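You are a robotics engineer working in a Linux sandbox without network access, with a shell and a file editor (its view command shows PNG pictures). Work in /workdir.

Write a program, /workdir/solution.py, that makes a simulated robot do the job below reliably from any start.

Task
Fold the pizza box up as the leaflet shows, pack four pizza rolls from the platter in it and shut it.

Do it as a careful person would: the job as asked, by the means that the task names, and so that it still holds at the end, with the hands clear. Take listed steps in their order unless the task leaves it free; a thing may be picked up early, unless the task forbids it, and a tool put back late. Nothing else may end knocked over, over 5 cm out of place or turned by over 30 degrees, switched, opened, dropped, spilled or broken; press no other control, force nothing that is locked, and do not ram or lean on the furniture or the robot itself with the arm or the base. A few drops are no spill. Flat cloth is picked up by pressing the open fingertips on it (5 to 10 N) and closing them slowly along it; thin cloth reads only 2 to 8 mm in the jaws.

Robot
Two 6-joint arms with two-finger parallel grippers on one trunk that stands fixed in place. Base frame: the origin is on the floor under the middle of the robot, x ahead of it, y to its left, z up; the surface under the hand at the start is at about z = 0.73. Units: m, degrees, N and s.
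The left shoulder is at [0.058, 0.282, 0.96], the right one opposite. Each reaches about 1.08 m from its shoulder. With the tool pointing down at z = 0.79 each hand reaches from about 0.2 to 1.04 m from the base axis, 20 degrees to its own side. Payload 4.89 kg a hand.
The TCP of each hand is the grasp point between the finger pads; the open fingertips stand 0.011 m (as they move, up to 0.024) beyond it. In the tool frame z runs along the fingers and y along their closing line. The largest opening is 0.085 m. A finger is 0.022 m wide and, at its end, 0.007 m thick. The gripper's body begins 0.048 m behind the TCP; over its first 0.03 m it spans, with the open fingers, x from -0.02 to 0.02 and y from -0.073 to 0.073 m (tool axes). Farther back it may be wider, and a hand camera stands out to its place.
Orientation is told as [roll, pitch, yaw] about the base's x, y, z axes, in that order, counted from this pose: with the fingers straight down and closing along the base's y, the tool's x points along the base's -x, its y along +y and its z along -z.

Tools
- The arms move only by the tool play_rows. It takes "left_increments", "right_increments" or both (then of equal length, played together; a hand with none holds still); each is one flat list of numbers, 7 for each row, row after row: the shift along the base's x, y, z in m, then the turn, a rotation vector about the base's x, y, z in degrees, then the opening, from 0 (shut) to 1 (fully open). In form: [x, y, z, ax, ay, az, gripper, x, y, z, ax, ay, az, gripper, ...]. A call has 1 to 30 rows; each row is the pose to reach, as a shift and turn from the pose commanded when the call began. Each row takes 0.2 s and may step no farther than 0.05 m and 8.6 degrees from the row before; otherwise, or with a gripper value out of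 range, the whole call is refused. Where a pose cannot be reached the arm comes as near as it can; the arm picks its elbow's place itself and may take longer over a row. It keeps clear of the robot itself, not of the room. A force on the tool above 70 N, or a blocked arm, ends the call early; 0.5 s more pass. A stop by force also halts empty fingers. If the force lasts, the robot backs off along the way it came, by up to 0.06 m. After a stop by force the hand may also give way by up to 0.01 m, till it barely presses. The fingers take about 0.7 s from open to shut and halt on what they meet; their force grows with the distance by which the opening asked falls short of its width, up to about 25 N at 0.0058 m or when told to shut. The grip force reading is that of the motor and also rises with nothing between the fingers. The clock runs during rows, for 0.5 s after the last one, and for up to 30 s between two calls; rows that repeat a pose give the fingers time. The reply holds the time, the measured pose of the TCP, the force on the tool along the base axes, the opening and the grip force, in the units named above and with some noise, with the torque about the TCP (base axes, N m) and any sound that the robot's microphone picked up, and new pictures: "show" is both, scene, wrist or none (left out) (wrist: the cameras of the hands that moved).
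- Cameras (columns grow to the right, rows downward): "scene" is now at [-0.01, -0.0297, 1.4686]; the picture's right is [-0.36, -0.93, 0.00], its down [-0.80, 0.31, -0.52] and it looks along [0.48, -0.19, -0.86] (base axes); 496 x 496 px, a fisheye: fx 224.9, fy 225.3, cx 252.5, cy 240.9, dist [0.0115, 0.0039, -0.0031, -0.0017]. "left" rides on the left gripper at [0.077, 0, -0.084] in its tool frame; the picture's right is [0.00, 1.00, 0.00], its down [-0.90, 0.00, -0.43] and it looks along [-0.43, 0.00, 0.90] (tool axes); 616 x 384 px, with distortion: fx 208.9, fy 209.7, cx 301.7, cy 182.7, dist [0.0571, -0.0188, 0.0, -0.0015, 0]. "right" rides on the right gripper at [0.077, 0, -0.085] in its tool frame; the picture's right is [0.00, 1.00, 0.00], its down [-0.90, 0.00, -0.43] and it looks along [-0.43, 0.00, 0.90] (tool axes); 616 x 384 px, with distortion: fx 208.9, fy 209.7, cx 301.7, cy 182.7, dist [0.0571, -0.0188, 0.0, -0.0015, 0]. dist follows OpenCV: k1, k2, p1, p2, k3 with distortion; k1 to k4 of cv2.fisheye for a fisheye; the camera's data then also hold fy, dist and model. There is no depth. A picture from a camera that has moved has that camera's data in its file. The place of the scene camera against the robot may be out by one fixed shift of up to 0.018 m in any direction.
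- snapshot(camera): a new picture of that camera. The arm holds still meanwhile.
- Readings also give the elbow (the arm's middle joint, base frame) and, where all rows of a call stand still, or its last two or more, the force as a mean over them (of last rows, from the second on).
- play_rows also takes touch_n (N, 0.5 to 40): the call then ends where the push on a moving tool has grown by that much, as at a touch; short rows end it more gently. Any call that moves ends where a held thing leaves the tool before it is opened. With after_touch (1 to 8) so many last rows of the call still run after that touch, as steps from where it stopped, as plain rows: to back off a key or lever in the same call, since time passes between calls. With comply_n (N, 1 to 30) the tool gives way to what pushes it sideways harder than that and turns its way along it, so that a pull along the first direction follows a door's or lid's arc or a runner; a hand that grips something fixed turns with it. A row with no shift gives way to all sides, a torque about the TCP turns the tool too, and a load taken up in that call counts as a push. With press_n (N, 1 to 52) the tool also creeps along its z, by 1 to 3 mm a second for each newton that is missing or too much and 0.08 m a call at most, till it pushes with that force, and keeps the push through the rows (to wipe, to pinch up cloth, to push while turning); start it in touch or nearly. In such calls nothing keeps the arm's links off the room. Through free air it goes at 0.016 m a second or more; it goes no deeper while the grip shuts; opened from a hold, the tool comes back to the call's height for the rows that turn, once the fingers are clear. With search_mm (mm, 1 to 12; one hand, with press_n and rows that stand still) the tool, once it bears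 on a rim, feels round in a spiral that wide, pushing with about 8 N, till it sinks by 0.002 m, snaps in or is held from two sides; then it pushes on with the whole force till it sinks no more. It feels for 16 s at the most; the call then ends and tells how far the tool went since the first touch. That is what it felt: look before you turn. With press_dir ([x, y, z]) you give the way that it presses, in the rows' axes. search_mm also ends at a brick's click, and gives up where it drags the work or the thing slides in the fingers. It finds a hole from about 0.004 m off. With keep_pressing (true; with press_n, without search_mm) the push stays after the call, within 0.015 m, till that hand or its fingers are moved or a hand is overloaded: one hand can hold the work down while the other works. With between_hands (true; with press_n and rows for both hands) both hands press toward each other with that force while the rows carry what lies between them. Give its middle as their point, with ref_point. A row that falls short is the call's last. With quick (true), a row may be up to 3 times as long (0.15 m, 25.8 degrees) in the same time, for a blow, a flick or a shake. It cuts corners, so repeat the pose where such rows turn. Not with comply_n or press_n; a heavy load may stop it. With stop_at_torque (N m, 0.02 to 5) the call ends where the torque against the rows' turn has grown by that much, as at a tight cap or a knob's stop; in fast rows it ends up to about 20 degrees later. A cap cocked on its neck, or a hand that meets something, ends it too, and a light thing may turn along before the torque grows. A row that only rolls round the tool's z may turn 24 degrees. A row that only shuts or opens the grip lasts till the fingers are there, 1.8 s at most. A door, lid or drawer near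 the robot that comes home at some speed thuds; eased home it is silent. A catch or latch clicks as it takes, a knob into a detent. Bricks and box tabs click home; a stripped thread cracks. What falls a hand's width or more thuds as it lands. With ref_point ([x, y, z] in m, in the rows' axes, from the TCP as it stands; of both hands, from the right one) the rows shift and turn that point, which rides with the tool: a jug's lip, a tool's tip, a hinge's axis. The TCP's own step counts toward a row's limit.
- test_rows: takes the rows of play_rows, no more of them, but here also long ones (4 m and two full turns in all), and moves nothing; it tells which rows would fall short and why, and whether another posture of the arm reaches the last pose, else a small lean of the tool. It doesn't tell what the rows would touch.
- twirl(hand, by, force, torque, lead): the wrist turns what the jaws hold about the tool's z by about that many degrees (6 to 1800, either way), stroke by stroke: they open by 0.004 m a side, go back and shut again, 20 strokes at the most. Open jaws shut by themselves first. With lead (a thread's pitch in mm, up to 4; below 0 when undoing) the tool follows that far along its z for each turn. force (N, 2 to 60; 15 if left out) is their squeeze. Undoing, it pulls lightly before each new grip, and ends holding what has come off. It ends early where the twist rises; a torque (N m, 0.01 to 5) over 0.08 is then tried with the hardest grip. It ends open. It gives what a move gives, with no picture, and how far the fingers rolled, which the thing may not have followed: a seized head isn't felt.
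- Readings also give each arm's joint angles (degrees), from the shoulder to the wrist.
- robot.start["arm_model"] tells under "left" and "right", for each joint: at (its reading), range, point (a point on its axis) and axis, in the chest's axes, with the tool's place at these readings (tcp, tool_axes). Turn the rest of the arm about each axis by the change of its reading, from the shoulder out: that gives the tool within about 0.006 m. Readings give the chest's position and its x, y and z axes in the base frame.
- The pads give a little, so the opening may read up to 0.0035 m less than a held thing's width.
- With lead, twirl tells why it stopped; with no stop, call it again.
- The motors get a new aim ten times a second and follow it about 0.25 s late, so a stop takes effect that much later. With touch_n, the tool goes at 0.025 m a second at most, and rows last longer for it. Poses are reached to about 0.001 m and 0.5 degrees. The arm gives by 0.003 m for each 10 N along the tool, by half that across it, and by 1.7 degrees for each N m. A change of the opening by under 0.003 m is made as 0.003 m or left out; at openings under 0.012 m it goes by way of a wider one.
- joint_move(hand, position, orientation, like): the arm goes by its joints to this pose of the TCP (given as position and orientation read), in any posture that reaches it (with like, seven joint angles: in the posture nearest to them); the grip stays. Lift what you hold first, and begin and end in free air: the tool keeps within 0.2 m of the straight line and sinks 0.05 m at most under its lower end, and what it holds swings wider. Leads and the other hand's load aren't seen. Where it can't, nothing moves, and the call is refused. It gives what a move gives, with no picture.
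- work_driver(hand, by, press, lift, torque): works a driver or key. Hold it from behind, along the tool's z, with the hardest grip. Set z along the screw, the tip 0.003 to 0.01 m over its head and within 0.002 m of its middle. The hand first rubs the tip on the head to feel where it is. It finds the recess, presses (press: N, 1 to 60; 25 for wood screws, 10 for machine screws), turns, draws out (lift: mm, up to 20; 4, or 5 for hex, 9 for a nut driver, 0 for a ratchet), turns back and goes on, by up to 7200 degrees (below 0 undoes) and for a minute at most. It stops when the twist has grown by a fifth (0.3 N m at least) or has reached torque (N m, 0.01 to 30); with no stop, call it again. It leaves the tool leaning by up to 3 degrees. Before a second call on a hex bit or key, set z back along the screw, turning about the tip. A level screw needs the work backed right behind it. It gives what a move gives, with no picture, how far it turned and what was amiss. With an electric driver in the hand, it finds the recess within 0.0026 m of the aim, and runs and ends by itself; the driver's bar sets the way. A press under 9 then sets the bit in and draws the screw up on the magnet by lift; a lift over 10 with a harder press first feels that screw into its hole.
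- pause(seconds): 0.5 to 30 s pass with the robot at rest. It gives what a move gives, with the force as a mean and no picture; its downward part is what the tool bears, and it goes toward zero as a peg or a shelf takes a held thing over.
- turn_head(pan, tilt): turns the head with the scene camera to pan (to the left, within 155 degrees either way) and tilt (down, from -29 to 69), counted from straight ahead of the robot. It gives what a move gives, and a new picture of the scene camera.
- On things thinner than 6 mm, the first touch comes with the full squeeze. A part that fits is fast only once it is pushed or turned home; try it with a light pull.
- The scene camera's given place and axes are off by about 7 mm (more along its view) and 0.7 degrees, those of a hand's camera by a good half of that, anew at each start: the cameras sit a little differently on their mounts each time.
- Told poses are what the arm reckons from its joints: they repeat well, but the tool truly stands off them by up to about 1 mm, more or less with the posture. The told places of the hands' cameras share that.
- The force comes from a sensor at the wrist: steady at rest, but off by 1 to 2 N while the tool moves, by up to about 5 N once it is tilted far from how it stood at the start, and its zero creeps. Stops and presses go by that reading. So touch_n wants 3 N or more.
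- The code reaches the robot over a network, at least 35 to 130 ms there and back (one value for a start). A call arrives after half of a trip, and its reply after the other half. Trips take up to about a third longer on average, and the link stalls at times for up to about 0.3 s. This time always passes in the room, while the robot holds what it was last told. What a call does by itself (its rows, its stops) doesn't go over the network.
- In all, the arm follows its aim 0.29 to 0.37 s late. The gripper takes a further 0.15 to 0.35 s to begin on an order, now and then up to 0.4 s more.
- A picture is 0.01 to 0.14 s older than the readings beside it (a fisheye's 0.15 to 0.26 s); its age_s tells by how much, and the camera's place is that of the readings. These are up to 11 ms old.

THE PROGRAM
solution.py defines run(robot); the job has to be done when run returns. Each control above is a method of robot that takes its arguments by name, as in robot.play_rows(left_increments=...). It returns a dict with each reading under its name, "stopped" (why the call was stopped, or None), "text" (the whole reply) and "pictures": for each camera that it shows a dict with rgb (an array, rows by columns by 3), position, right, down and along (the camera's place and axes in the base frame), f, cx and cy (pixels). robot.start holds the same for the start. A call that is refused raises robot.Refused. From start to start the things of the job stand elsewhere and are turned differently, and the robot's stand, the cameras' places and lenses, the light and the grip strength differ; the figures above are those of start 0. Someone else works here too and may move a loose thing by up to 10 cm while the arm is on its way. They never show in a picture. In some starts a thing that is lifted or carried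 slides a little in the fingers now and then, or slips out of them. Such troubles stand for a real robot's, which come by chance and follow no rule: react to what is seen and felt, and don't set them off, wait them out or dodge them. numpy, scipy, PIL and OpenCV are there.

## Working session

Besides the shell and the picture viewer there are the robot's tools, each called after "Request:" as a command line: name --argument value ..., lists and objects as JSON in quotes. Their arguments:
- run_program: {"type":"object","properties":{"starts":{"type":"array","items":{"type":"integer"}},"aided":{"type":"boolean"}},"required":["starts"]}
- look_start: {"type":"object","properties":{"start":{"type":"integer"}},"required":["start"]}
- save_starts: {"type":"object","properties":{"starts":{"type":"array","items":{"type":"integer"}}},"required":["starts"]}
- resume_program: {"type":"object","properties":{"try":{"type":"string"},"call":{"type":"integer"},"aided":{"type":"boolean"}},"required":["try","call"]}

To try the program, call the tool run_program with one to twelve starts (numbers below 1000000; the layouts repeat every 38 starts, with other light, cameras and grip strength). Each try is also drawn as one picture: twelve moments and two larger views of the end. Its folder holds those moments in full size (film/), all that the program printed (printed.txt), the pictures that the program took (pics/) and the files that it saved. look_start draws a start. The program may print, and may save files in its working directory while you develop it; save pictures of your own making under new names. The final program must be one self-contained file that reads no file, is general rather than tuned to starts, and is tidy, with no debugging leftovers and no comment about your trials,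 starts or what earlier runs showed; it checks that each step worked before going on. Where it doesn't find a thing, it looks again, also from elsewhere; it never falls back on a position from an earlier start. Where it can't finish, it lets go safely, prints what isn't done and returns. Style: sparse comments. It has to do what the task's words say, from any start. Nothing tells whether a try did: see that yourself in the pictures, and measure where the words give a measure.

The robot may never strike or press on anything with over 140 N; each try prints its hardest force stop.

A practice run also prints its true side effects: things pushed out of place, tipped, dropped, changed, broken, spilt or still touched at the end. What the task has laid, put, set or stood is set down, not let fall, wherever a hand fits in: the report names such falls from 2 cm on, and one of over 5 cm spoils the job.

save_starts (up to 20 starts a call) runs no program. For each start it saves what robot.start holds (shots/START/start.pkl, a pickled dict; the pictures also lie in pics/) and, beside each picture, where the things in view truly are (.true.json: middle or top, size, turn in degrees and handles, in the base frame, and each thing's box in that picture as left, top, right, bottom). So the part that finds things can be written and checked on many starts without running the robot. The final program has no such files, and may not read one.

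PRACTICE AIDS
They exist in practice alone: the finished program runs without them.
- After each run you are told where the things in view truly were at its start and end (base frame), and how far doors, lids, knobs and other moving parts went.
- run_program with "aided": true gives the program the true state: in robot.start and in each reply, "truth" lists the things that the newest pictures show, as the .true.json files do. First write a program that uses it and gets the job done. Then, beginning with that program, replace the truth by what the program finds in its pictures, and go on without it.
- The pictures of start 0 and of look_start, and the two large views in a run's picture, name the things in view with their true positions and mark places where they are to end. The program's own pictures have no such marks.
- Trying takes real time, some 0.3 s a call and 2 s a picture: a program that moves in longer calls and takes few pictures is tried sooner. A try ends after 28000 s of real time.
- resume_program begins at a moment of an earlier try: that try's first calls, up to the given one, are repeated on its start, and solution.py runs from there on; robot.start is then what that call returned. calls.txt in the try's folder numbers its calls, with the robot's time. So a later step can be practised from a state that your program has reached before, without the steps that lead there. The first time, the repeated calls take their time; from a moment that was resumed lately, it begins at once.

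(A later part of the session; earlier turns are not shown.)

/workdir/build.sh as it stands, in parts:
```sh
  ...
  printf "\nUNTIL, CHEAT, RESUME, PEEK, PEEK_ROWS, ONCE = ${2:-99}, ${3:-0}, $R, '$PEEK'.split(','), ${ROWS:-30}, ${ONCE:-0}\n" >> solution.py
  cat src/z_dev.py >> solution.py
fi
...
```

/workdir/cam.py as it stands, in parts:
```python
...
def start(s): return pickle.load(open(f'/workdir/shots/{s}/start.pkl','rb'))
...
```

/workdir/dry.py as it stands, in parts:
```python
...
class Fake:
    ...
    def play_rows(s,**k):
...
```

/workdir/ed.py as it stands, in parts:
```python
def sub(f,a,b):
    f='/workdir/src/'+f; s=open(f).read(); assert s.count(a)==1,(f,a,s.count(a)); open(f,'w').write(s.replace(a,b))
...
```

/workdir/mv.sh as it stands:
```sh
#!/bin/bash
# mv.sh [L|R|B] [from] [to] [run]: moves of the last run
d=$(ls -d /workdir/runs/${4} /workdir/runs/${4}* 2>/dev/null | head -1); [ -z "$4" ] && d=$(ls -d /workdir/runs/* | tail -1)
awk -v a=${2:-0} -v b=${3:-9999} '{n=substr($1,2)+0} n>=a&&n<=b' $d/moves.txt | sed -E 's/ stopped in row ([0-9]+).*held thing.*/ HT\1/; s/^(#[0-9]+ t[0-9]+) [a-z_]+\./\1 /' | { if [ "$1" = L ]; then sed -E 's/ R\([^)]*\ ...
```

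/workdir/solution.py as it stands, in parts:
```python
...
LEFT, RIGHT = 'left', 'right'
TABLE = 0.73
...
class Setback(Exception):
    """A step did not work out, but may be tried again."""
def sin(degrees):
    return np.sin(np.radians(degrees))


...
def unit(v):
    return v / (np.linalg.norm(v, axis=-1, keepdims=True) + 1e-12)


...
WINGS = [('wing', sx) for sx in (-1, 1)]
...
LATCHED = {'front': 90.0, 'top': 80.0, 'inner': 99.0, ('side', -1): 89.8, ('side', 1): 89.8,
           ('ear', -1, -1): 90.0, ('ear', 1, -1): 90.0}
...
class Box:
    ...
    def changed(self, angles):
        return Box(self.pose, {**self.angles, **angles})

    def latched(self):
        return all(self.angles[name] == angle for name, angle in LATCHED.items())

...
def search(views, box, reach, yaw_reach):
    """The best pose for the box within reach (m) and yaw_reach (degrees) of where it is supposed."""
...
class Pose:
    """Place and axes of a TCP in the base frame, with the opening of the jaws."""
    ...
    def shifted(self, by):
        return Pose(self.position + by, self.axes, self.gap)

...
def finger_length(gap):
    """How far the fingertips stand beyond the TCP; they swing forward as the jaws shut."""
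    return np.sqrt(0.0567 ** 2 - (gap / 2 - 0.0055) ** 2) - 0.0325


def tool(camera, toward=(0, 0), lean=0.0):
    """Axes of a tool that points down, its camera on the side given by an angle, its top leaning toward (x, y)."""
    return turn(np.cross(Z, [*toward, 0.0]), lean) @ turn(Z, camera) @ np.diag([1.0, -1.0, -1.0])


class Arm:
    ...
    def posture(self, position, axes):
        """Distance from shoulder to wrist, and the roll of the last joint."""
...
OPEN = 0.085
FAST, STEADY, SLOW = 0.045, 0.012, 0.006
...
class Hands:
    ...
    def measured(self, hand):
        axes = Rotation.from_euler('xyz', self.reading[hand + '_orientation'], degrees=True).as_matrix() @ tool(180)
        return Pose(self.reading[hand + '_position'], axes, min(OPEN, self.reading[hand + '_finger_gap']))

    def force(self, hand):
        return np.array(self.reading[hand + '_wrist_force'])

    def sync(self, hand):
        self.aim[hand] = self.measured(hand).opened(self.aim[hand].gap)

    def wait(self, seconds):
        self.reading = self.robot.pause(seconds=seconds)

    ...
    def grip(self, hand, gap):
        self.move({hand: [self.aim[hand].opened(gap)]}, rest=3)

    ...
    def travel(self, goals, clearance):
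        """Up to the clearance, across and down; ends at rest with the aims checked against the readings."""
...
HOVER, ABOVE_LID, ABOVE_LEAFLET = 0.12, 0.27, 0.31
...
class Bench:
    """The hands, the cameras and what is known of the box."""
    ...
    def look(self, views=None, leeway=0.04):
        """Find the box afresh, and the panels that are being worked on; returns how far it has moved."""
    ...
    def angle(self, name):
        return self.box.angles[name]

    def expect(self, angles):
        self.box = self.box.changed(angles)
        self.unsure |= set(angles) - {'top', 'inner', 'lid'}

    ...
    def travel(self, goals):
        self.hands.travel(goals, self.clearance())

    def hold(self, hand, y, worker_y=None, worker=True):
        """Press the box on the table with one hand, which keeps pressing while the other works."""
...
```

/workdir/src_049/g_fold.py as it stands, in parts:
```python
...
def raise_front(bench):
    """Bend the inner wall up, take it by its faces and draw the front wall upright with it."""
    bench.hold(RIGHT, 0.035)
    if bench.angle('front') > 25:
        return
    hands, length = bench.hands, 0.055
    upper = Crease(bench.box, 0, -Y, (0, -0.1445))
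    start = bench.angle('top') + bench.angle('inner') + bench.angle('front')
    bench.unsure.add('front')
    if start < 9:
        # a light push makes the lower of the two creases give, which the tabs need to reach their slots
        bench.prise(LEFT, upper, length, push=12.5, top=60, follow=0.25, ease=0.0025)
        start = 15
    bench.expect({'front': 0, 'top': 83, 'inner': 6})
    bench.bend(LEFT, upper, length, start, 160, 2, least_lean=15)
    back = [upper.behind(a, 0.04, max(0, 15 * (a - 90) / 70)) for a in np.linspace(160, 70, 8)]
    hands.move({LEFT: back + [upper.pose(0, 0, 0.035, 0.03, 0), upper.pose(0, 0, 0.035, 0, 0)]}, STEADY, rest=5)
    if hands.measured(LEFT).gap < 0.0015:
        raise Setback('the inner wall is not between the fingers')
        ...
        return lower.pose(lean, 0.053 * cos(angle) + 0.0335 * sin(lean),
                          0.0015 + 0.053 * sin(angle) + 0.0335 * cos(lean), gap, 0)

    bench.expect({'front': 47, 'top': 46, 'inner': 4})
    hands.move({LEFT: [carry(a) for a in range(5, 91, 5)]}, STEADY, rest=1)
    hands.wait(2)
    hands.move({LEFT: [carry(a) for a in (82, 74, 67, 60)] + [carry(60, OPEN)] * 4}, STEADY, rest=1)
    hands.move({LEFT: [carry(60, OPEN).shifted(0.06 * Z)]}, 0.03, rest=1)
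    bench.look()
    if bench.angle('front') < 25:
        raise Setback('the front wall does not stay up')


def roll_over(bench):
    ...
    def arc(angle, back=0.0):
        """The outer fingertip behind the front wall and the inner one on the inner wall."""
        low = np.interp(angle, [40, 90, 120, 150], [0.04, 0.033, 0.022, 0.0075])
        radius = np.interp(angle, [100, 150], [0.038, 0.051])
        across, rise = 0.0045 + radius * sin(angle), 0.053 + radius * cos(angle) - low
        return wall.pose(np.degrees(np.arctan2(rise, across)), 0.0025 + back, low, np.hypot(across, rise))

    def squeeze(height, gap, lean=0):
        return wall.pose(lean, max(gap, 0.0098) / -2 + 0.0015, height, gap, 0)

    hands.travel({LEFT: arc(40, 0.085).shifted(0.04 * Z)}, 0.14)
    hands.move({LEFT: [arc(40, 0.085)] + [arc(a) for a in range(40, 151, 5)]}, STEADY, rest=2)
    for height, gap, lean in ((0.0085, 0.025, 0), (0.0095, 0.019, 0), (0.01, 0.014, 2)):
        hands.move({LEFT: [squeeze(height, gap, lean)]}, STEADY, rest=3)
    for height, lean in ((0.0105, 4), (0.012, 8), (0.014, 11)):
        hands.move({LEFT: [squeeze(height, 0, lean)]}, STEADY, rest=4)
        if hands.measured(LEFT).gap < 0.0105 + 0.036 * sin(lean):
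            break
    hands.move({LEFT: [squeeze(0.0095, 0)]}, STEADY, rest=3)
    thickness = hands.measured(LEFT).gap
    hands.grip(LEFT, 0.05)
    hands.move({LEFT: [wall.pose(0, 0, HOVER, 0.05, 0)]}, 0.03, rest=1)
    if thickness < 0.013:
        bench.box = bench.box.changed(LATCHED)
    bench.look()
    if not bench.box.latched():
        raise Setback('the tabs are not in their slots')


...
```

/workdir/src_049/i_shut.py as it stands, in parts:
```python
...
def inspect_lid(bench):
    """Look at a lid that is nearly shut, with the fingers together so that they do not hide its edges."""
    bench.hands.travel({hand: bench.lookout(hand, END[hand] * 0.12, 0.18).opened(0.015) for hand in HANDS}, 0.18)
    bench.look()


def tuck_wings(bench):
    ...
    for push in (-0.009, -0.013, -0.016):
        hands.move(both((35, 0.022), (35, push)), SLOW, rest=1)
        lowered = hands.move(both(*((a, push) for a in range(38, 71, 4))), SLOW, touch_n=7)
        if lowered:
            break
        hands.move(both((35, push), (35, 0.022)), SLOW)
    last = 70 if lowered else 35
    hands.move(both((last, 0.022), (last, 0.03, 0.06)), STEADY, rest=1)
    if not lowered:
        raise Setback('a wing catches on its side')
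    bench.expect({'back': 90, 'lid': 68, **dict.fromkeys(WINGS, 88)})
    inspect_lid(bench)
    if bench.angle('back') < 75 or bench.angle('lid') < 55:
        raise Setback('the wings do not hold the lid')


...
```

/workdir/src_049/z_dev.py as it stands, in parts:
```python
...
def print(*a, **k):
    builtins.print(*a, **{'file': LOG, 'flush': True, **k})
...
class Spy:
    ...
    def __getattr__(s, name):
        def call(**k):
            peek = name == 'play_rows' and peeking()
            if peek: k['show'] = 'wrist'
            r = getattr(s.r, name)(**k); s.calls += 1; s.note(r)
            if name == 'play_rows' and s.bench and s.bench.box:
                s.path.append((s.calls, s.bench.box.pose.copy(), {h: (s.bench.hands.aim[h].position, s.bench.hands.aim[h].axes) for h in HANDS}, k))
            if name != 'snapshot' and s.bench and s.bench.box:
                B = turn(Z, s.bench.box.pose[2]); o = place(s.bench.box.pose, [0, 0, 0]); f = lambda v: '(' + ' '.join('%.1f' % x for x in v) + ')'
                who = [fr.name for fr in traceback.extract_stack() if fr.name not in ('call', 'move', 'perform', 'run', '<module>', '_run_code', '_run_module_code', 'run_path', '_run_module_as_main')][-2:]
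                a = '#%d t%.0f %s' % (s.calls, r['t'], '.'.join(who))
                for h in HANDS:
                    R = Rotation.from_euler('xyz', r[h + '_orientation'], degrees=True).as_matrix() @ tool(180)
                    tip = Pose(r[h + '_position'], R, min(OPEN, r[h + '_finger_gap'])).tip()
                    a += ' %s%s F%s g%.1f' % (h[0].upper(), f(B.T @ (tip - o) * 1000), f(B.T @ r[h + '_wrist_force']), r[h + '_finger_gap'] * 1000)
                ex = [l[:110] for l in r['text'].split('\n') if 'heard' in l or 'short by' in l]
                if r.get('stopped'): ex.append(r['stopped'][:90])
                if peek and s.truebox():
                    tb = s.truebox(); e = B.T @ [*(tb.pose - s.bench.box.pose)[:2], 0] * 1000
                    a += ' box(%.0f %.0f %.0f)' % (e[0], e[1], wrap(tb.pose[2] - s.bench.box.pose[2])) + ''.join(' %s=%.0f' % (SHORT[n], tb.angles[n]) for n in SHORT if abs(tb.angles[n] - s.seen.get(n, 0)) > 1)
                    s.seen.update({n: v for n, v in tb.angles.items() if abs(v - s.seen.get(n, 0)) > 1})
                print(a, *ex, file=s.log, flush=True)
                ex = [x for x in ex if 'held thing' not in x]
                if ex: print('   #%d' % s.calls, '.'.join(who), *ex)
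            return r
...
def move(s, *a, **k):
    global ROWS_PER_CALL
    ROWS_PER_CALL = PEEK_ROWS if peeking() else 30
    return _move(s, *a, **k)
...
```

```bash
cd /workdir && ls runs/050_start22/pics | grep png | head -30 | tr '\n' ' '; head -30 runs/050_start22/calls.txt | cut -c1-140
```

```text
000_left.png 000_right.png 000_scene.png 003_left.png 007_left.png 011_left.png 014_left.png 019_left.png 023_left.png 026_left.png 029_left.png 034_left.png 037_left.png 041_left.png 044_left.png 049_left.png 052_left.png 056_left.png 059_left.png 064_left.png 068_left.png 071_left.png 074_left.png 079_left.png 083_left.png 086_left.png 089_left.png 093_left.png 097_left.png 101_left.png 1 2.9 s play_rows
2 4.7 s play_rows
3 4.7 s snapshot
4 6.7 s play_rows
5 9.4 s play_rows
6 9.5 s snapshot
7 10.6 s pause
8 11.9 s play_rows
9 12.0 s snapshot
10 16.9 s play_rows
11 17.1 s snapshot
12 19.5 s play_rows
13 23.2 s play_rows
14 25.3 s play_rows
15 25.4 s snapshot
16 27.3 s play_rows
17 29.9 s play_rows
18 30.0 s snapshot
19 31.1 s pause
20 32.4 s play_rows
21 32.4 s snapshot
22 37.4 s play_rows
23 37.5 s snapshot
24 39.2 s play_rows
25 41.1 s play_rows
26 43.3 s play_rows
27 43.3 s snapshot
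28 45.2 s play_rows
29 48.1 s play_rows
30 48.1 s snapshot
```

```bash
cd /workdir && python3 - <<'E'
from PIL import Image
import glob
fs=sorted(glob.glob('runs/050_start22/pics/*_left.png'))[1:]
idx=[1,5,17,21,37,57]
W=Image.new('RGB',(1260,640))
for k,i in enumerate(idx):
    im=Image.open(fs[i]).rotate(180).crop((210,70,420,230)).resize((420,320),Image.BICUBIC); W.paste(im,(420*(k%3),320*(k//3)))
W.save('tmp/a.png')
E
```

```text
(no output)
```

View /workdir/tmp/a.png

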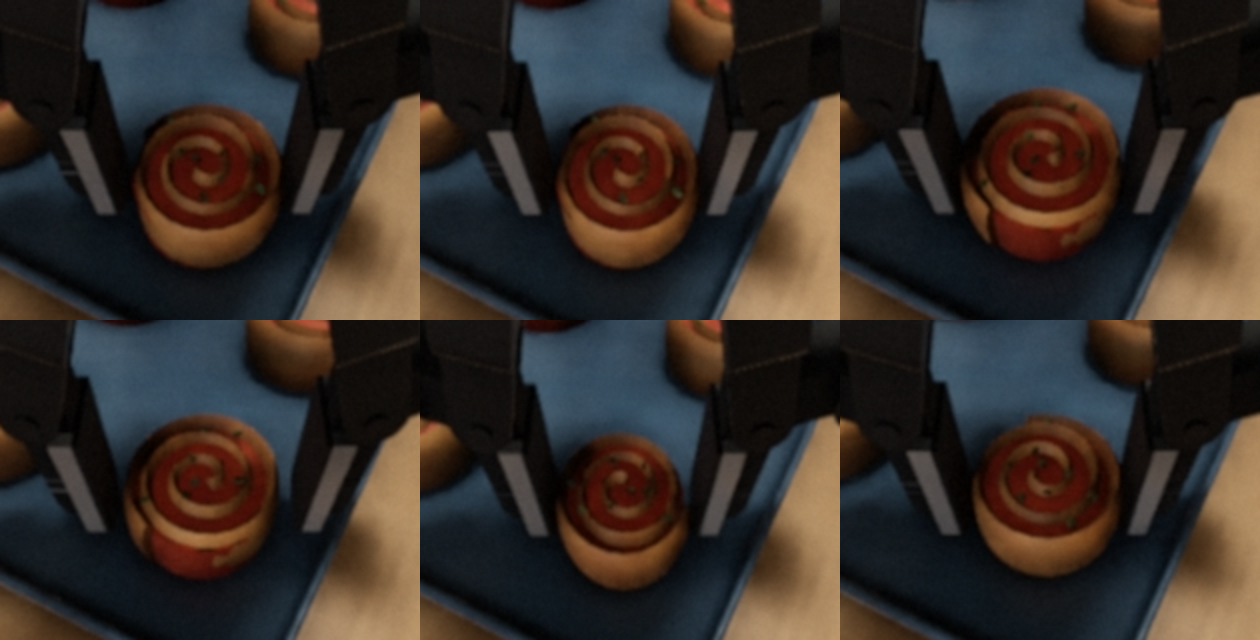

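```bash
cd /workdir && python3 - <<'E'
from ed import *
sub('i_shut.py','''    if not lowered:
        raise Setback('a wing catches on its side')
    bench.expect({'back': 90, 'lid': 68, **dict.fromkeys(WINGS, 88)})
    inspect_lid(bench)
    if bench.angle('back') < 75 or bench.angle('lid') < 55:
        raise''','''    if not lowered:
        raise Setback('a wing catches on its side')
    bench.box = bench.box.changed({'back': 90, 'lid': 68, **dict.fromkeys(WINGS, 88)})
    inspect_lid(bench)
    if bench.angle('back') < 75 or bench.angle('lid') < 55:
        bench.expect(dict.fromkeys(WINGS, 64))
        raise''')
sub('g_fold.py','''    bench.hold(RIGHT, 0.035)
    if bench.box.latched():
        return
    bench.expect({'front': 50})
    hands, wall''','''    bench.hold(RIGHT, 0.035)
    hands, wall''')
sub('g_fold.py','''    hands.travel({LEFT: arc(40, 0.085).shifted(0.04 * Z)}, 0.14)
    hands.move({LEFT: [arc(40, 0.085)] + [arc(a) for a in range(40, 151, 5)]}, STEADY, rest=2)
    for height, gap, lean in ((0.0085, 0.025, 0), (0.0095, 0.019, 0), (0.01, 0.014, 2)):
        hands.move({LEFT: [squeeze(height, gap, lean)]}, STEADY, rest=3)
    for height, lean in ((0.0105, 4), (0.012, 8), (0.014, 11)):
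        hands.move({LEFT: [squeeze(height, 0, lean)]}, STEADY, rest=4)
        if hands.measured(LEFT).gap < 0.0105 + 0.036 * sin(lean):
            break
    hands.move({LEFT: [squeeze(0.0095, 0)]}, STEADY, rest=3)
    thickness = hands.measured(LEFT).gap
    hands.grip(LEFT, 0.05)
    hands.move({LEFT: [wall.pose(0, 0, HOVER, 0.05, 0)]}, 0.03, rest=1)
    if thickness < 0.013:
        bench.box = bench.box.changed(LATCHED)
    bench.look()
    if not bench.box.latched():
        raise Setback('the tabs are not in their slots')
''','''    if bench.angle('front') < 80:
        hands.travel({LEFT: arc(40, 0.085).shifted(0.04 * Z)}, 0.14)
        hands.move({LEFT: [arc(40, 0.085)] + [arc(a) for a in range(40, 151, 5)]}, STEADY, rest=2)
    else:
        hands.travel({LEFT: wall.pose(0, -0.01, 0.09, 0.05, 0)}, HOVER)
        hands.move({LEFT: [wall.pose(0, -0.01, 0.0085, 0.05, 0)]}, STEADY)
    bench.expect(LATCHED)
    for height, gap, lean in ((0.0085, 0.025, 0), (0.0095, 0.019, 0), (0.01, 0.014, 2)):
        hands.move({LEFT: [squeeze(height, gap, lean)]}, STEADY, rest=3)
    # the tabs scrape over the base, and rocking the jaws keeps them going
    for lift in (0, 0.002, 0.004, 0.006):
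        for height, lean in ((0.0105, 4), (0.012, 8), (0.014, 11)):
            hands.move({LEFT: [squeeze(height + lift, 0, lean)]}, STEADY, rest=4)
            if hands.measured(LEFT).gap < 0.0105 + 0.024 * sin(lean):
                break
        hands.move({LEFT: [squeeze(0.0095, 0)]}, STEADY, rest=3)
        squeezed = hands.measured(LEFT).gap < 0.0108
        if squeezed:
            break
    hands.grip(LEFT, 0.05)
    clicked = 'click' in hands.reading['text']
    hands.move({LEFT: [wall.pose(0, 0, HOVER, 0.05, 0)]}, 0.03, rest=1)
    bench.unsure = {'front'}
    bench.look()
    if not (bench.box.latched() and (clicked or squeezed)):
        raise Setback('the tabs are not in their slots')
''')
sub('g_fold.py','''    bench.expect(LATCHED)
''','''    bench.box, bench.unsure = bench.box.changed(LATCHED), {'front'}
''')
sub('g_fold.py','''    bench.unsure = {'front'}
    bench.look()''','''    bench.look()''')
sub('g_fold.py','''    if bench.angle('front') < 80:
''','''    bench.unsure.add('front')
    if bench.angle('front') < 80:
''')
sub('g_fold.py','''    bench.box, bench.unsure = bench.box.changed(LATCHED), {'front'}
''','''    bench.box = bench.box.changed(LATCHED)
''')
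sub('z_dev.py',''' g%.1f' % (h[0].upper(), f(B.T @ (tip - o) * 1000), f(B.T @ r[h + '_wrist_force']), r[h + '_finger_gap'] * 1000)''',''' g%.1f' % (h[0].upper(), f(B.T @ (tip - o) * 1000), f(B.T @ r[h + '_wrist_force']), r[h + '_finger_gap'] * 1000) + (' f%.1f' % r[h + '_finger_force'] if h == LEFT else '')''')
E
sed -i 's/ L\\(\[^)\]\*\\) F\\(\[^)\]\*\\) g\[0-9.\]+\/\//&/' mv.sh; python3 - <<'E'
s=open('/workdir/mv.sh').read(); s=s.replace(r"s/ L\([^)]*\) F\([^)]*\) g[0-9.]+//", r"s/ L\([^)]*\) F\([^)]*\) g[0-9.]+( f[-0-9.]+)?//"); open('/workdir/mv.sh','w').write(s)
E
cat > exp3.py <<'E'

def run(robot):
    b=Bench(robot); H=b.hands; out=open('log.txt','w'); P=lambda *a: print(*a,file=out,flush=True)
    def raw(rows,**k):
        a=H.aim[LEFT]; inc=[float(v) for p in rows for v in (*(p.position-a.position),*Rotation.from_matrix(p.axes@a.axes.T).as_rotvec(True),p.gap/OPEN)]
        t=H.reading['t']; H.reading=robot.play_rows(left_increments=inc,**k); H.aim[LEFT]=rows[-1]
        if H.reading['stopped']: H.sync(LEFT)
        return st()+(' HT%s'%re.search(r'row (\d+)',H.reading['stopped'])[1] if H.reading['stopped'] else '')
    st=lambda: '%.1f/%.1f'%(H.reading['left_finger_gap']*1e3,H.reading['left_finger_force'])
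    allr=[t for t in robot.start['truth'] if t['name']=='pizza roll']
    c=np.array(min(allr,key=lambda t:np.hypot(t['centre'][0]-.06,t['centre'][1]-.42))['centre'])
    mid=np.mean([t['centre'] for t in allr],0); cam=np.degrees(np.arctan2(*(c-mid)[1::-1]))
    if abs(H.arms[LEFT].posture(c,tool(cam))[1])>100: cam+=180
    def pose(z,gap,dc=0): return Pose(np.array([c[0],c[1],TABLE+z+finger_length(.047)]),tool(cam+dc),gap)
    H.travel({LEFT:pose(.06,.072)},.2); z=.013
    V={'A47':(.072,[(z,.047)]),'B49':(.072,[(z,.049)]),'Cramp':(.072,[(z,g) for g in (.064,.060,.056,.052,.048)]),
       'Drise':(.072,[(z+.001*k,.047) for k in (1,2,3,4)]),'Enear':(.06,[(z,.048)]),'Fhigh':(.072,[(z+.005,.047)])}
    for rep in range(6):
        r=robot.snapshot(camera=LEFT); c=np.array(min([t for t in r['truth'] if t['name']=='pizza roll'],key=lambda t:np.linalg.norm(np.array(t['centre'])-c))['centre'])
        for name,(g0,rows) in V.items():
            H.move({LEFT:[pose(rows[0][0] if name=='Fhigh' else z,g0)]},.012,rest=2)
            t=H.reading['t']; a=raw([pose(*r) for r in rows])+' %.1fs z%.1f'%(H.reading['t']-t,H.force(LEFT)[2]); g=rows[-1][1]
            for _ in range(3): H.wait(.5); a+=' '+st()
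            a+=' | '+raw([pose(z+.006,g),pose(z+.012,g),pose(z+.012,g,7),pose(z+.012,g,14),pose(z+.012,g,7)])
            H.move({LEFT:[pose(rows[-1][0],g,7)]},.012,rest=1); H.grip(LEFT,.072)
            P(name,a)
        H.move({LEFT:[pose(.06,.072)]},.02,rest=1)
E
cat src/[a-y]_*.py exp3.py > solution.py; python3 -m py_compile solution.py
```

```text
(no output)
```

Request:
run_program --starts '[22,2]' --aided true

```text
start 22: the program ran to its end; ended at 436 s after 301 calls; force stops 0; side effects: none; picture: runs/051_start22/film.png
truly, at the start (base frame, m): pizza box middle [0.557, 0.33, 0.731], turned -179.0 degrees; pizza roll middle [0.576, 0.702, 0.745], turned -130.0 degrees; pizza box inside top [0.557, 0.328, 0.733], turned -179.0 degrees; pizza roll middle [0.484, 0.702, 0.745], turned 90.0 degrees; pizza roll middle [0.576, 0.618, 0.745], turned -60.0 degrees; pizza roll middle [0.484, 0.618, 0.745], turned 160.0 degrees; pizza box lid middle [0.561, 0.101, 0.731], turned to 0.0 degrees (shut 90.0, open 0.0); pizza box lid flap middle [0.563, -0.007, 0.731], turned to 0.0 degrees (shut 90.0, open 0.0); pizza box right lid wing middle [0.459, 0.096, 0.731], turned to 0.0 degrees (shut 90.0, open 0.0); pizza box left lid wing middle [0.663, 0.099, 0.731], turned to 0.0 degrees (shut 90.0, open 0.0); pizza box back wall middle [0.559, 0.213, 0.731], turned to -0.0 degrees (shut 90.0, open 0.0); pizza box right back ear middle [0.447, 0.211, 0.731], turned to 0.0 degrees (shut 90.0, open 0.0); pizza box left back ear middle [0.671, 0.215, 0.731], turned to 0.0 degrees (shut 90.0, open 0.0); platter middle [0.53, 0.66, 0.735], turned -90.0 degrees; pizza box inner wall middle [0.554, 0.504, 0.731], turned to 0.0 degrees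 (shut 90.0, open 0.0); pizza box wall top middle [0.555, 0.476, 0.731], turned to -0.0 degrees (shut 90.0, open 0.0)
truly, at the end (base frame, m): pizza box middle [0.557, 0.33, 0.731], turned -179.0 degrees; pizza roll middle [0.576, 0.702, 0.745], turned -130.0 degrees; pizza box inside top [0.557, 0.328, 0.733], turned -179.0 degrees; pizza roll middle [0.484, 0.702, 0.745], turned 90.0 degrees; pizza roll middle [0.576, 0.618, 0.745], turned -60.0 degrees; pizza roll middle [0.483, 0.615, 0.745], turned -7.0 degrees; platter middle [0.53, 0.66, 0.735], turned -90.0 degrees; pizza box inner wall middle [0.554, 0.504, 0.731], turned to 0.0 degrees (shut 90.0, open 0.0); pizza box wall top middle [0.555, 0.476, 0.731], turned to -0.0 degrees (shut 90.0, open 0.0); pizza box right front ear middle [0.443, 0.445, 0.731], turned to -0.0 degrees (shut 90.0, open 0.0); pizza box front wall middle [0.555, 0.447, 0.731], turned to -0.0 degrees (shut 90.0, open 0.0); pizza box lid middle [0.561, 0.101, 0.731], turned to 0.0 degrees (shut 90.0, open 0.0); pizza box left front ear middle [0.667, 0.449, 0.731], turned to -0.0 degrees (shut 90.0, open 0.0); pizza box lid flap middle [0.563, -0.007, 0.731], turned to 0.0 degrees (shut 90.0, open 0.0); pizza box right lid wing middle [0.459, 0.096, 0.731], turned to 0.0 degrees (shut 90.0, open 0.0); pizza box left lid wing middle [0.663, 0.099, 0.731], turned to 0.0 degrees (shut 90.0, open 0.0)
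truly, parts that move: pizza box lid turns from 90 (shut) to 0 (open) degrees: 0 at the start, 0 to 0 on the way, 0 at the end; pizza box lid flap turns from 90 (shut) to 0 (open) degrees: 0 at the start, 0 to 0 on the way, 0 at the end; pizza box right lid wing turns from 90 (shut) to 0 (open) degrees: 0 at the start, 0 to 0 on the way, 0 at the end; pizza box left lid wing turns from 90 (shut) to 0 (open) degrees: 0 at the start, 0 to 0 on the way, 0 at the end; pizza box back wall turns from 90 (shut) to 0 (open) degrees: -0 at the start, -0 to -0 on the way, -0 at the end; pizza box right back ear turns from 90 (shut) to 0 (open) degrees: 0 at the start, 0 to 0 on the way, 0 at the end; pizza box left back ear turns from 90 (shut) to 0 (open) degrees: 0 at the start, 0 to 0 on the way, 0 at the end; pizza box inner wall turns from 90 (shut) to 0 (open) degrees: 0 at the start, 0 to 0 on the way, 0 at the end

start 2: the program ran to its end; ended at 438 s after 301 calls; force stops 0; side effects: none; picture: runs/051_start2/film.png
truly, at the start (base frame, m): pizza box middle [0.796, -0.133, 0.731], turned 118.0 degrees; pizza roll middle [0.868, 0.14, 0.745], turned 126.0 degrees; pizza box inside top [0.795, -0.134, 0.733], turned 118.0 degrees; pizza roll middle [0.945, 0.089, 0.745], turned -94.0 degrees; pizza roll middle [0.915, 0.209, 0.745], turned 56.0 degrees; pizza roll middle [0.991, 0.158, 0.745], turned -164.0 degrees; pizza box right lid wing middle [0.543, -0.154, 0.731], turned to 0.0 degrees (shut 90.0, open 0.0); pizza box lid middle [0.595, -0.242, 0.731], turned to 0.0 degrees (shut 90.0, open 0.0); pizza box right back ear middle [0.64, -0.09, 0.731], turned to 0.0 degrees (shut 90.0, open 0.0); pizza box back wall middle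 [0.693, -0.189, 0.731], turned to -0.0 degrees (shut 90.0, open 0.0); pizza box lid flap middle [0.5, -0.293, 0.731], turned to 0.0 degrees (shut 90.0, open 0.0); pizza box left lid wing middle [0.64, -0.333, 0.731], turned to 0.0 degrees (shut 90.0, open 0.0); pizza box left back ear middle [0.747, -0.287, 0.731], turned to 0.0 degrees (shut 90.0, open 0.0); pizza box right side middle [0.743, -0.034, 0.731], turned to 0.0 degrees (shut 90.0, open 0.0); pizza box left side middle [0.85, -0.231, 0.731], turned to 0.0 degrees (shut 90.0, open 0.0); pizza box right front ear middle [0.846, 0.022, 0.731], turned to -0.0 degrees (shut 90.0, open 0.0)
truly, at the end (base frame, m): pizza box middle [0.796, -0.133, 0.731], turned 118.0 degrees; pizza roll middle [0.868, 0.142, 0.745], turned 18.0 degrees; pizza box inside top [0.795, -0.134, 0.733], turned 118.0 degrees; pizza roll middle [0.945, 0.089, 0.745], turned -94.0 degrees; pizza roll middle [0.915, 0.21, 0.745], turned 56.0 degrees; pizza roll middle [0.991, 0.158, 0.745], turned -164.0 degrees; platter middle [0.93, 0.149, 0.735], turned -124.0 degrees; pizza box right front ear middle [0.846, 0.022, 0.731], turned to -0.0 degrees (shut 90.0, open 0.0); pizza box inner wall middle [0.95, -0.05, 0.731], turned to 0.0 degrees (shut 90.0, open 0.0); pizza box wall top middle [0.925, -0.063, 0.731], turned to -0.0 degrees (shut 90.0, open 0.0); pizza box right side middle [0.743, -0.034, 0.731], turned to 0.0 degrees (shut 90.0, open 0.0); pizza box front wall middle [0.9, -0.077, 0.731], turned to -0.0 degrees (shut 90.0, open 0.0); pizza box right lid wing middle [0.543, -0.154, 0.731], turned to 0.0 degrees (shut 90.0, open 0.0); pizza box lid middle [0.595, -0.242, 0.731], turned to 0.0 degrees (shut 90.0, open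 0.0); pizza box right back ear middle [0.64, -0.09, 0.731], turned to 0.0 degrees (shut 90.0, open 0.0); pizza box back wall middle [0.693, -0.189, 0.731], turned to -0.0 degrees (shut 90.0, open 0.0)
truly, parts that move: pizza box right lid wing turns from 90 (shut) to 0 (open) degrees: 0 at the start, 0 to 0 on the way, 0 at the end; pizza box lid turns from 90 (shut) to 0 (open) degrees: 0 at the start, 0 to 0 on the way, 0 at the end; pizza box right back ear turns from 90 (shut) to 0 (open) degrees: 0 at the start, 0 to 0 on the way, 0 at the end; pizza box back wall turns from 90 (shut) to 0 (open) degrees: -0 at the start, -0 to -0 on the way, -0 at the end; pizza box lid flap turns from 90 (shut) to 0 (open) degrees: 0 at the start, 0 to 0 on the way, 0 at the end; pizza box left lid wing turns from 90 (shut) to 0 (open) degrees: 0 at the start, 0 to 0 on the way, 0 at the end; pizza box left back ear turns from 90 (shut) to 0 (open) degrees: 0 at the start, 0 to 0 on the way, 0 at the end; pizza box right side turns from 90 (shut) to 0 (open) degrees: 0 at the start, 0 to 0 on the way, 0 at the end
```

```bash
cd /workdir; for s in 22 2; do echo == $s; sort -s -k1,1 runs/051_start$s/log.txt | cut -c1-110; done
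```

```text
== 22
A47 48.8/6.4 HT1 2.2s z0.4 47.6/2.8 47.6/3.0 47.6/2.7 | 47.2/2.6
A47 44.4/17.2 1.4s z1.9 47.6/4.1 47.2/3.2 47.2/2.8 | 47.2/2.3
A47 48.0/6.9 HT1 2.2s z1.2 48.8/3.3 48.4/1.5 48.4/0.9 | 48.4/1.8
A47 49.6/6.0 HT1 2.1s z-0.3 45.2/0.0 46.8/7.9 47.6/5.1 | 47.6/0.1 HT4
A47 48.0/2.3 1.3s z0.9 47.6/2.0 47.6/2.0 47.6/2.3 | 47.6/1.2
A47 48.4/5.0 HT1 2.2s z0.0 47.6/2.3 47.6/2.3 47.6/2.2 | 47.2/2.7
B49 50.0/1.0 HT1 2.2s z0.1 49.6/0.9 49.6/0.9 49.6/0.9 | 49.6/0.8
B49 50.4/0.9 HT1 2.0s z-0.3 50.0/1.1 50.0/1.1 50.0/0.4 | 50.0/1.1
B49 48.8/1.9 1.5s z1.0 48.8/1.7 48.8/2.3 48.8/1.7 | 48.8/1.5
B49 48.8/1.3 1.5s z0.8 48.8/0.8 48.8/1.5 48.8/1.6 | 48.8/1.6
B49 50.0/0.9 HT1 2.0s z-0.3 50.0/0.7 50.0/1.1 50.0/0.5 | 50.0/0.6
B49 48.4/1.7 1.6s z-0.1 48.4/1.5 48.4/1.2 48.4/1.0 | 48.4/1.4
Cramp 49.2/1.0 HT5 3.0s z-0.1 48.4/2.9 58.0/0.0 46.4/0.0 | 48.4/0.0
Cramp 48.8/0.9 HT5 2.5s z-0.2 49.2/0.9 49.2/1.2 49.2/1.1 | 49.2/0.8
Cramp 48.4/2.1 3.0s z0.4 48.4/1.9 48.4/2.4 48.4/2.0 | 48.4/2.3
Cramp 47.6/4.4 2.1s z3.7 47.2/2.8 47.2/2.7 47.2/2.4 | 47.2/2.8
Cramp 49.2/1.6 HT5 3.0s z-0.5 49.2/0.8 49.2/1.1 49.2/1.9 | 49.2/1.1
Cramp 49.6/2.9 HT5 2.8s z0.4 49.6/1.5 49.2/1.1 49.2/1.0 | 48.8/1.5
Drise 50.0/3.5 HT4 2.2s z0.1 56.8/0.0 47.6/1.3 50.8/0.3 | 46.8/0.0 HT5
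Drise 46.0/4.0 1.5s z-0.9 46.0/3.5 46.0/4.2 46.0/3.7 | 46.0/4.3
Drise 48.8/2.8 HT4 2.1s z0.2 49.6/0.5 52.0/0.0 47.2/4.8 | 47.2/0.2 HT4
Drise 48.0/2.3 1.5s z-0.9 48.0/2.1 48.0/1.6 48.0/2.5 | 48.0/2.6
Drise 48.0/1.5 HT4 1.9s z-0.5 48.0/1.9 48.0/1.7 48.0/1.8 | 48.0/2.0
Drise 47.6/2.3 2.2s z0.1 47.6/2.1 47.6/1.8 47.6/2.4 | 47.6/2.1
Enear 47.2/3.2 1.5s z2.7 47.2/2.7 47.2/3.2 47.2/3.2 | 47.2/2.6
Enear 48.8/1.7 HT1 2.0s z-0.7 48.8/1.4 48.8/1.9 48.8/1.4 | 48.8/1.4
Enear 48.4/2.5 1.4s z1.6 48.4/2.0 48.4/1.8 48.4/2.0 | 48.4/1.4
Enear 48.0/2.9 1.3s z0.1 48.0/2.2 48.0/2.2 48.0/2.3 | 48.0/2.2
Enear 48.8/1.7 1.4s z1.0 48.8/1.9 48.8/1.2 48.8/1.8 | 48.8/1.0
Enear 48.0/1.5 1.6s z0.1 48.0/1.3 48.0/1.5 48.0/1.5 | 48.0/1.3
Fhigh 46.8/6.4 1.6s z1.2 46.0/4.7 46.0/3.6 46.4/3.7 | 46.0/3.5
Fhigh 48.4/3.7 1.5s z2.4 48.0/3.3 48.0/3.5 48.0/3.0 | 46.8/0.1 HT4
Fhigh 57.2/0.0 HT1 2.4s z-0.4 48.0/4.5 49.6/18.3 47.6/0.1 | 46.0/0.0
Fhigh 48.4/3.9 1.3s z2.3 48.0/3.3 48.4/3.3 48.4/2.8 | 46.8/0.0 HT4
Fhigh 50.0/5.0 HT1 2.0s z-1.0 55.6/0.0 50.4/0.1 48.0/4.2 | 46.8/0.0 HT4
Fhigh 48.0/3.1 1.3s z2.2 48.0/3.5 48.4/2.5 48.0/2.4 | 46.8/0.0 HT4
== 2
A47 48.5/3.1 1.6s z2.4 48.5/2.3 48.5/2.3 48.5/2.6 | 48.5/2.3
A47 43.5/17.9 2.4s z3.9 48.1/1.5 48.1/1.7 48.1/1.4 | 48.1/2.2
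A47 48.1/2.7 1.5s z3.1 48.1/2.6 48.1/1.8 48.1/2.4 | 48.1/2.3
A47 43.1/15.4 2.3s z3.9 48.5/1.6 48.5/1.7 48.5/1.3 | 48.5/1.4 HT1
A47 56.8/0.8 HT1 2.6s z0.4 47.7/1.9 47.7/2.3 47.7/2.5 | 47.7/1.5
A47 48.1/1.4 2.5s z0.3 48.1/2.1 48.1/1.5 48.1/2.1 | 48.1/1.3
B49 50.0/1.5 1.4s z1.5 49.6/1.8 49.6/1.3 49.6/1.4 | 49.6/1.1
B49 49.2/0.9 1.5s z1.4 49.2/0.8 49.2/0.8 49.2/0.9 | 49.2/1.1
B49 49.2/1.9 1.4s z1.8 49.2/2.3 49.2/1.3 49.2/1.1 | 49.2/1.1
B49 49.6/1.7 1.4s z1.2 49.6/1.6 49.6/1.3 49.6/1.7 | 49.6/0.8
B49 44.5/13.8 HT1 2.2s z2.7 50.0/1.0 50.0/0.6 50.0/0.6 | 50.0/0.9
B49 49.2/1.4 1.5s z1.6 49.2/1.0 49.2/1.7 49.2/1.3 | 49.2/1.2
Cramp 48.8/2.6 2.9s z3.1 48.8/3.2 48.8/2.8 48.8/2.8 | 48.5/2.2
Cramp 48.1/2.2 2.3s z2.0 48.1/2.1 48.1/2.6 48.1/2.5 | 48.1/2.4
Cramp 48.5/2.4 2.4s z2.0 48.5/1.4 48.5/2.5 48.5/2.1 | 48.5/1.8
Cramp 49.2/0.8 HT5 2.8s z-0.1 48.8/0.8 48.8/1.2 48.8/0.4 | 48.8/1.1
Cramp 47.7/9.3 1.9s z2.4 48.5/1.4 48.5/1.0 48.5/1.2 | 48.5/1.4 HT1
Cramp 48.8/2.0 2.2s z1.8 48.8/1.7 48.8/2.2 48.8/1.5 | 48.5/0.6
Drise 48.5/3.0 1.5s z-0.1 48.5/2.1 48.5/2.3 48.5/2.4 | 48.5/2.0
Drise 47.7/1.9 1.6s z-0.3 47.7/2.1 47.7/1.9 47.7/1.7 | 47.7/2.4
Drise 48.5/2.2 1.5s z-0.5 48.5/2.2 48.5/2.3 48.5/2.0 | 48.5/2.3
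Drise 47.7/2.0 1.6s z-0.1 47.7/2.0 47.7/2.4 47.7/2.2 | 47.7/2.1
Drise 48.1/2.7 1.6s z-0.2 48.1/1.7 48.1/1.3 48.1/1.7 | 48.1/1.1
Drise 49.6/0.0 HT4 2.3s z0.3 56.8/1.0 42.4/0.1 47.7/0.2 | 47.7/1.4
Enear 48.8/1.9 1.4s z1.8 48.8/2.1 48.8/1.5 48.8/1.5 | 48.8/1.8
Enear 48.5/0.9 2.4s z0.4 48.5/1.2 48.5/1.5 48.5/1.4 | 48.5/1.0
Enear 48.8/2.1 1.3s z2.2 48.8/2.4 48.8/2.1 48.8/2.1 | 48.8/1.5
Enear 51.7/0.0 2.7s z0.2 49.2/1.2 49.2/0.5 49.2/1.8 | 49.2/0.5 HT1
Enear 48.8/1.3 1.3s z2.0 48.8/2.2 48.8/1.4 48.8/1.3 | 48.8/1.2
Enear 58.0/0.1 HT1 2.4s z0.1 48.8/1.1 48.8/1.5 48.8/1.8 | 48.8/1.3
Fhigh 48.1/3.0 2.2s z0.6 48.1/3.3 48.1/3.4 48.1/2.8 | 48.1/2.7
Fhigh 48.5/2.6 1.4s z1.1 48.1/2.6 48.1/2.3 48.1/1.8 | 48.1/1.9
Fhigh 48.1/3.2 1.6s z0.9 48.1/2.6 48.1/2.5 48.1/2.1 | 47.7/2.0
Fhigh 47.7/2.2 1.4s z0.8 47.7/2.5 47.7/2.3 47.7/1.8 | 47.7/1.5
Fhigh 48.5/2.1 1.6s z2.1 49.6/8.6 47.7/1.9 47.7/2.7 | 47.7/2.1
Fhigh 48.1/1.9 2.5s z-0.2 48.1/2.1 48.1/1.9 48.1/1.8 | 48.1/1.4
```

```bash
cd /workdir && python3 - <<'E'
s=open('exp3.py').read()
s=s[:s.index("    V={")]+'''    for rep in range(36):
        name,z,g=[('A',.007,.047),('B',.007,.0485),('C',.010,.048)][rep%3]
        r=robot.snapshot(camera=LEFT); t=min([t for t in r['truth'] if t['name']=='pizza roll'],key=lambda t:np.linalg.norm(np.array(t['centre'])-c)); c=np.array(t['centre'])
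        H.move({LEFT:[pose(.04,.072),pose(z,.072)]},.012,rest=1)
        a=raw([pose(z,g)])+' z%.1f'%H.force(LEFT)[2]
        for _ in range(2): H.wait(.5); a+=' '+st()
        a+=' | '+raw([pose(z+.008,g),pose(z+.016,g),pose(z+.028,g),pose(z+.028,g)])
        out_=pose(z+.028,g,20); d=unit((c-mid)*[1,1,0])
        H.move({LEFT:[out_.shifted(.01*d),pose(z+.028,g,-20),out_.shifted(.07*Z),pose(z+.028,g,7)]},.035,rest=1); a+=' | '+st()
        t=min([t for t in robot.snapshot(camera=LEFT)['truth'] if t['name']=='pizza roll'],key=lambda t:np.linalg.norm(np.array(t['centre'])-c))
        a+=' sag %.0f tilt %.0f'%((c[2]+.028-t['centre'][2])*1e3,t['tilt'])
        H.move({LEFT:[pose(z+.001,g,7)]},.012,rest=1); H.grip(LEFT,.072); H.move({LEFT:[pose(.06,.072)]},.02,rest=1)
        P(name,a)
'''
open('exp3.py','w').write(s)
E
cat src/[a-y]_*.py exp3.py > solution.py; python3 -m py_compile solution.py
```

```text
(no output)
```

Request:
run_program --starts '[22,5]' --aided true

```text
start 22: the program ran to its end; ended at 620 s after 397 calls; force stops 0; side effects: none; picture: runs/052_start22/film.png
truly, at the start (base frame, m): pizza box middle [0.557, 0.33, 0.731], turned -179.0 degrees; pizza roll middle [0.576, 0.702, 0.745], turned -130.0 degrees; pizza box inside top [0.557, 0.328, 0.733], turned -179.0 degrees; pizza roll middle [0.484, 0.702, 0.745], turned 90.0 degrees; pizza roll middle [0.576, 0.618, 0.745], turned -60.0 degrees; pizza roll middle [0.484, 0.618, 0.745], turned 160.0 degrees; pizza box lid middle [0.561, 0.101, 0.731], turned to 0.0 degrees (shut 90.0, open 0.0); pizza box lid flap middle [0.563, -0.007, 0.731], turned to 0.0 degrees (shut 90.0, open 0.0); pizza box right lid wing middle [0.459, 0.096, 0.731], turned to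 0.0 degrees (shut 90.0, open 0.0); pizza box left lid wing middle [0.663, 0.099, 0.731], turned to 0.0 degrees (shut 90.0, open 0.0); pizza box back wall middle [0.559, 0.213, 0.731], turned to -0.0 degrees (shut 90.0, open 0.0); pizza box right back ear middle [0.447, 0.211, 0.731], turned to 0.0 degrees (shut 90.0, open 0.0); pizza box left back ear middle [0.671, 0.215, 0.731], turned to 0.0 degrees (shut 90.0, open 0.0); platter middle [0.53, 0.66, 0.735], turned -90.0 degrees; pizza box inner wall middle [0.554, 0.504, 0.731], turned to 0.0 degrees (shut 90.0, open 0.0); pizza box wall top middle [0.555, 0.476, 0.731], turned to -0.0 degrees (shut 90.0, open 0.0)
truly, at the end (base frame, m): pizza box middle [0.557, 0.33, 0.731], turned -179.0 degrees; pizza roll middle [0.484, 0.62, 0.745], turned 44.0 degrees; pizza box inside top [0.557, 0.328, 0.733], turned -179.0 degrees; pizza roll middle [0.484, 0.702, 0.745], turned 90.0 degrees; pizza roll middle [0.576, 0.618, 0.745], turned -60.0 degrees; pizza roll middle [0.576, 0.702, 0.745], turned -130.0 degrees; platter middle [0.53, 0.66, 0.735], turned -90.0 degrees; pizza box inner wall middle [0.554, 0.504, 0.731], turned to 0.0 degrees (shut 90.0, open 0.0); pizza box wall top middle [0.555, 0.476, 0.731], turned to -0.0 degrees (shut 90.0, open 0.0); pizza box right front ear middle [0.443, 0.445, 0.731], turned to -0.0 degrees (shut 90.0, open 0.0); pizza box front wall middle [0.555, 0.447, 0.731], turned to -0.0 degrees (shut 90.0, open 0.0); pizza box lid middle [0.561, 0.101, 0.731], turned to 0.0 degrees (shut 90.0, open 0.0); pizza box left front ear middle [0.667, 0.449, 0.731], turned to -0.0 degrees (shut 90.0, open 0.0); pizza box lid flap middle [0.563, -0.007, 0.731], turned to 0.0 degrees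 (shut 90.0, open 0.0); pizza box right lid wing middle [0.459, 0.096, 0.731], turned to 0.0 degrees (shut 90.0, open 0.0); pizza box left lid wing middle [0.663, 0.099, 0.731], turned to 0.0 degrees (shut 90.0, open 0.0)
truly, parts that move: pizza box lid turns from 90 (shut) to 0 (open) degrees: 0 at the start, 0 to 0 on the way, 0 at the end; pizza box lid flap turns from 90 (shut) to 0 (open) degrees: 0 at the start, 0 to 0 on the way, 0 at the end; pizza box right lid wing turns from 90 (shut) to 0 (open) degrees: 0 at the start, 0 to 0 on the way, 0 at the end; pizza box left lid wing turns from 90 (shut) to 0 (open) degrees: 0 at the start, 0 to 0 on the way, 0 at the end; pizza box back wall turns from 90 (shut) to 0 (open) degrees: -0 at the start, -0 to -0 on the way, -0 at the end; pizza box right back ear turns from 90 (shut) to 0 (open) degrees: 0 at the start, 0 to 0 on the way, 0 at the end; pizza box left back ear turns from 90 (shut) to 0 (open) degrees: 0 at the start, 0 to 0 on the way, 0 at the end; pizza box inner wall turns from 90 (shut) to 0 (open) degrees: 0 at the start, 0 to 0 on the way, 0 at the end

start 5: the program ran to its end; ended at 636 s after 397 calls; force stops 0; side effects: none; picture: runs/052_start5/film.png
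truly, at the start (base frame, m): pizza box middle [0.491, 0.242, 0.731], turned -170.0 degrees; pizza roll middle [0.56, 0.665, 0.745], turned 23.0 degrees; pizza box inside top [0.491, 0.241, 0.733], turned -170.0 degrees; pizza roll middle [0.466, 0.583, 0.745], turned 173.0 degrees; pizza roll middle [0.477, 0.675, 0.745], turned -47.0 degrees; pizza roll middle [0.549, 0.573, 0.745], turned -117.0 degrees; pizza box back wall middle [0.51, 0.127, 0.731], turned to -0.0 degrees (shut 90.0, open 0.0); pizza box lid middle [0.529, 0.016, 0.731], turned to 0.0 degrees (shut 90.0, open 0.0); pizza box right back ear middle [0.4, 0.109, 0.731], turned to 0.0 degrees (shut 90.0, open 0.0); pizza box right lid wing middle [0.429, -0.004, 0.731], turned to 0.0 degrees (shut 90.0, open 0.0); pizza box inner wall middle [0.462, 0.414, 0.731], turned to 0.0 degrees (shut 90.0, open 0.0); platter middle [0.513, 0.624, 0.735], turned -7.0 degrees; pizza box wall top middle [0.466, 0.386, 0.731], turned to -0.0 degrees (shut 90.0, open 0.0); pizza box front wall middle [0.471, 0.358, 0.731], turned to -0.0 degrees (shut 90.0, open 0.0); pizza box left front ear middle [0.582, 0.377, 0.731], turned to -0.0 degrees (shut 90.0, open 0.0); pizza box left lid wing middle [0.63, 0.03, 0.731], turned to 0.0 degrees (shut 90.0, open 0.0)
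truly, at the end (base frame, m): pizza box middle [0.491, 0.242, 0.731], turned -170.0 degrees; pizza roll middle [0.459, 0.589, 0.745], turned 65.0 degrees; pizza box inside top [0.491, 0.241, 0.733], turned -170.0 degrees; pizza roll middle [0.548, 0.573, 0.745], turned -117.0 degrees; pizza roll middle [0.477, 0.675, 0.745], turned -48.0 degrees; pizza roll middle [0.56, 0.664, 0.745], turned 23.0 degrees; platter middle [0.512, 0.624, 0.735], turned -7.0 degrees; pizza box inner wall middle [0.462, 0.414, 0.731], turned to 0.0 degrees (shut 90.0, open 0.0); pizza box wall top middle [0.466, 0.386, 0.731], turned to -0.0 degrees (shut 90.0, open 0.0); pizza box front wall middle [0.471, 0.358, 0.731], turned to -0.0 degrees (shut 90.0, open 0.0); pizza box back wall middle [0.51, 0.127, 0.731], turned to -0.0 degrees (shut 90.0, open 0.0); pizza box lid middle [0.529, 0.016, 0.731], turned to 0.0 degrees (shut 90.0, open 0.0); pizza box right back ear middle [0.4, 0.109, 0.731], turned to 0.0 degrees (shut 90.0, open 0.0); pizza box right lid wing middle [0.429, -0.004, 0.731], turned to 0.0 degrees (shut 90.0, open 0.0); pizza box left front ear middle [0.582, 0.377, 0.731], turned to -0.0 degrees (shut 90.0, open 0.0); pizza box right front ear middle [0.361, 0.34, 0.731], turned to -0.0 degrees (shut 90.0, open 0.0)
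truly, parts that move: pizza box back wall turns from 90 (shut) to 0 (open) degrees: -0 at the start, -0 to -0 on the way, -0 at the end; pizza box lid turns from 90 (shut) to 0 (open) degrees: 0 at the start, 0 to 0 on the way, 0 at the end; pizza box right back ear turns from 90 (shut) to 0 (open) degrees: 0 at the start, 0 to 0 on the way, 0 at the end; pizza box right lid wing turns from 90 (shut) to 0 (open) degrees: 0 at the start, 0 to 0 on the way, 0 at the end; pizza box inner wall turns from 90 (shut) to 0 (open) degrees: 0 at the start, 0 to 0 on the way, 0 at the end; pizza box wall top turns from 90 (shut) to 0 (open) degrees: -0 at the start, -0 to -0 on the way, -0 at the end; pizza box front wall turns from 90 (shut) to 0 (open) degrees: -0 at the start, -0 to -0 on the way, -0 at the end; pizza box left front ear turns from 90 (shut) to 0 (open) degrees: -0 at the start, -0 to -0 on the way, -0 at the end
```

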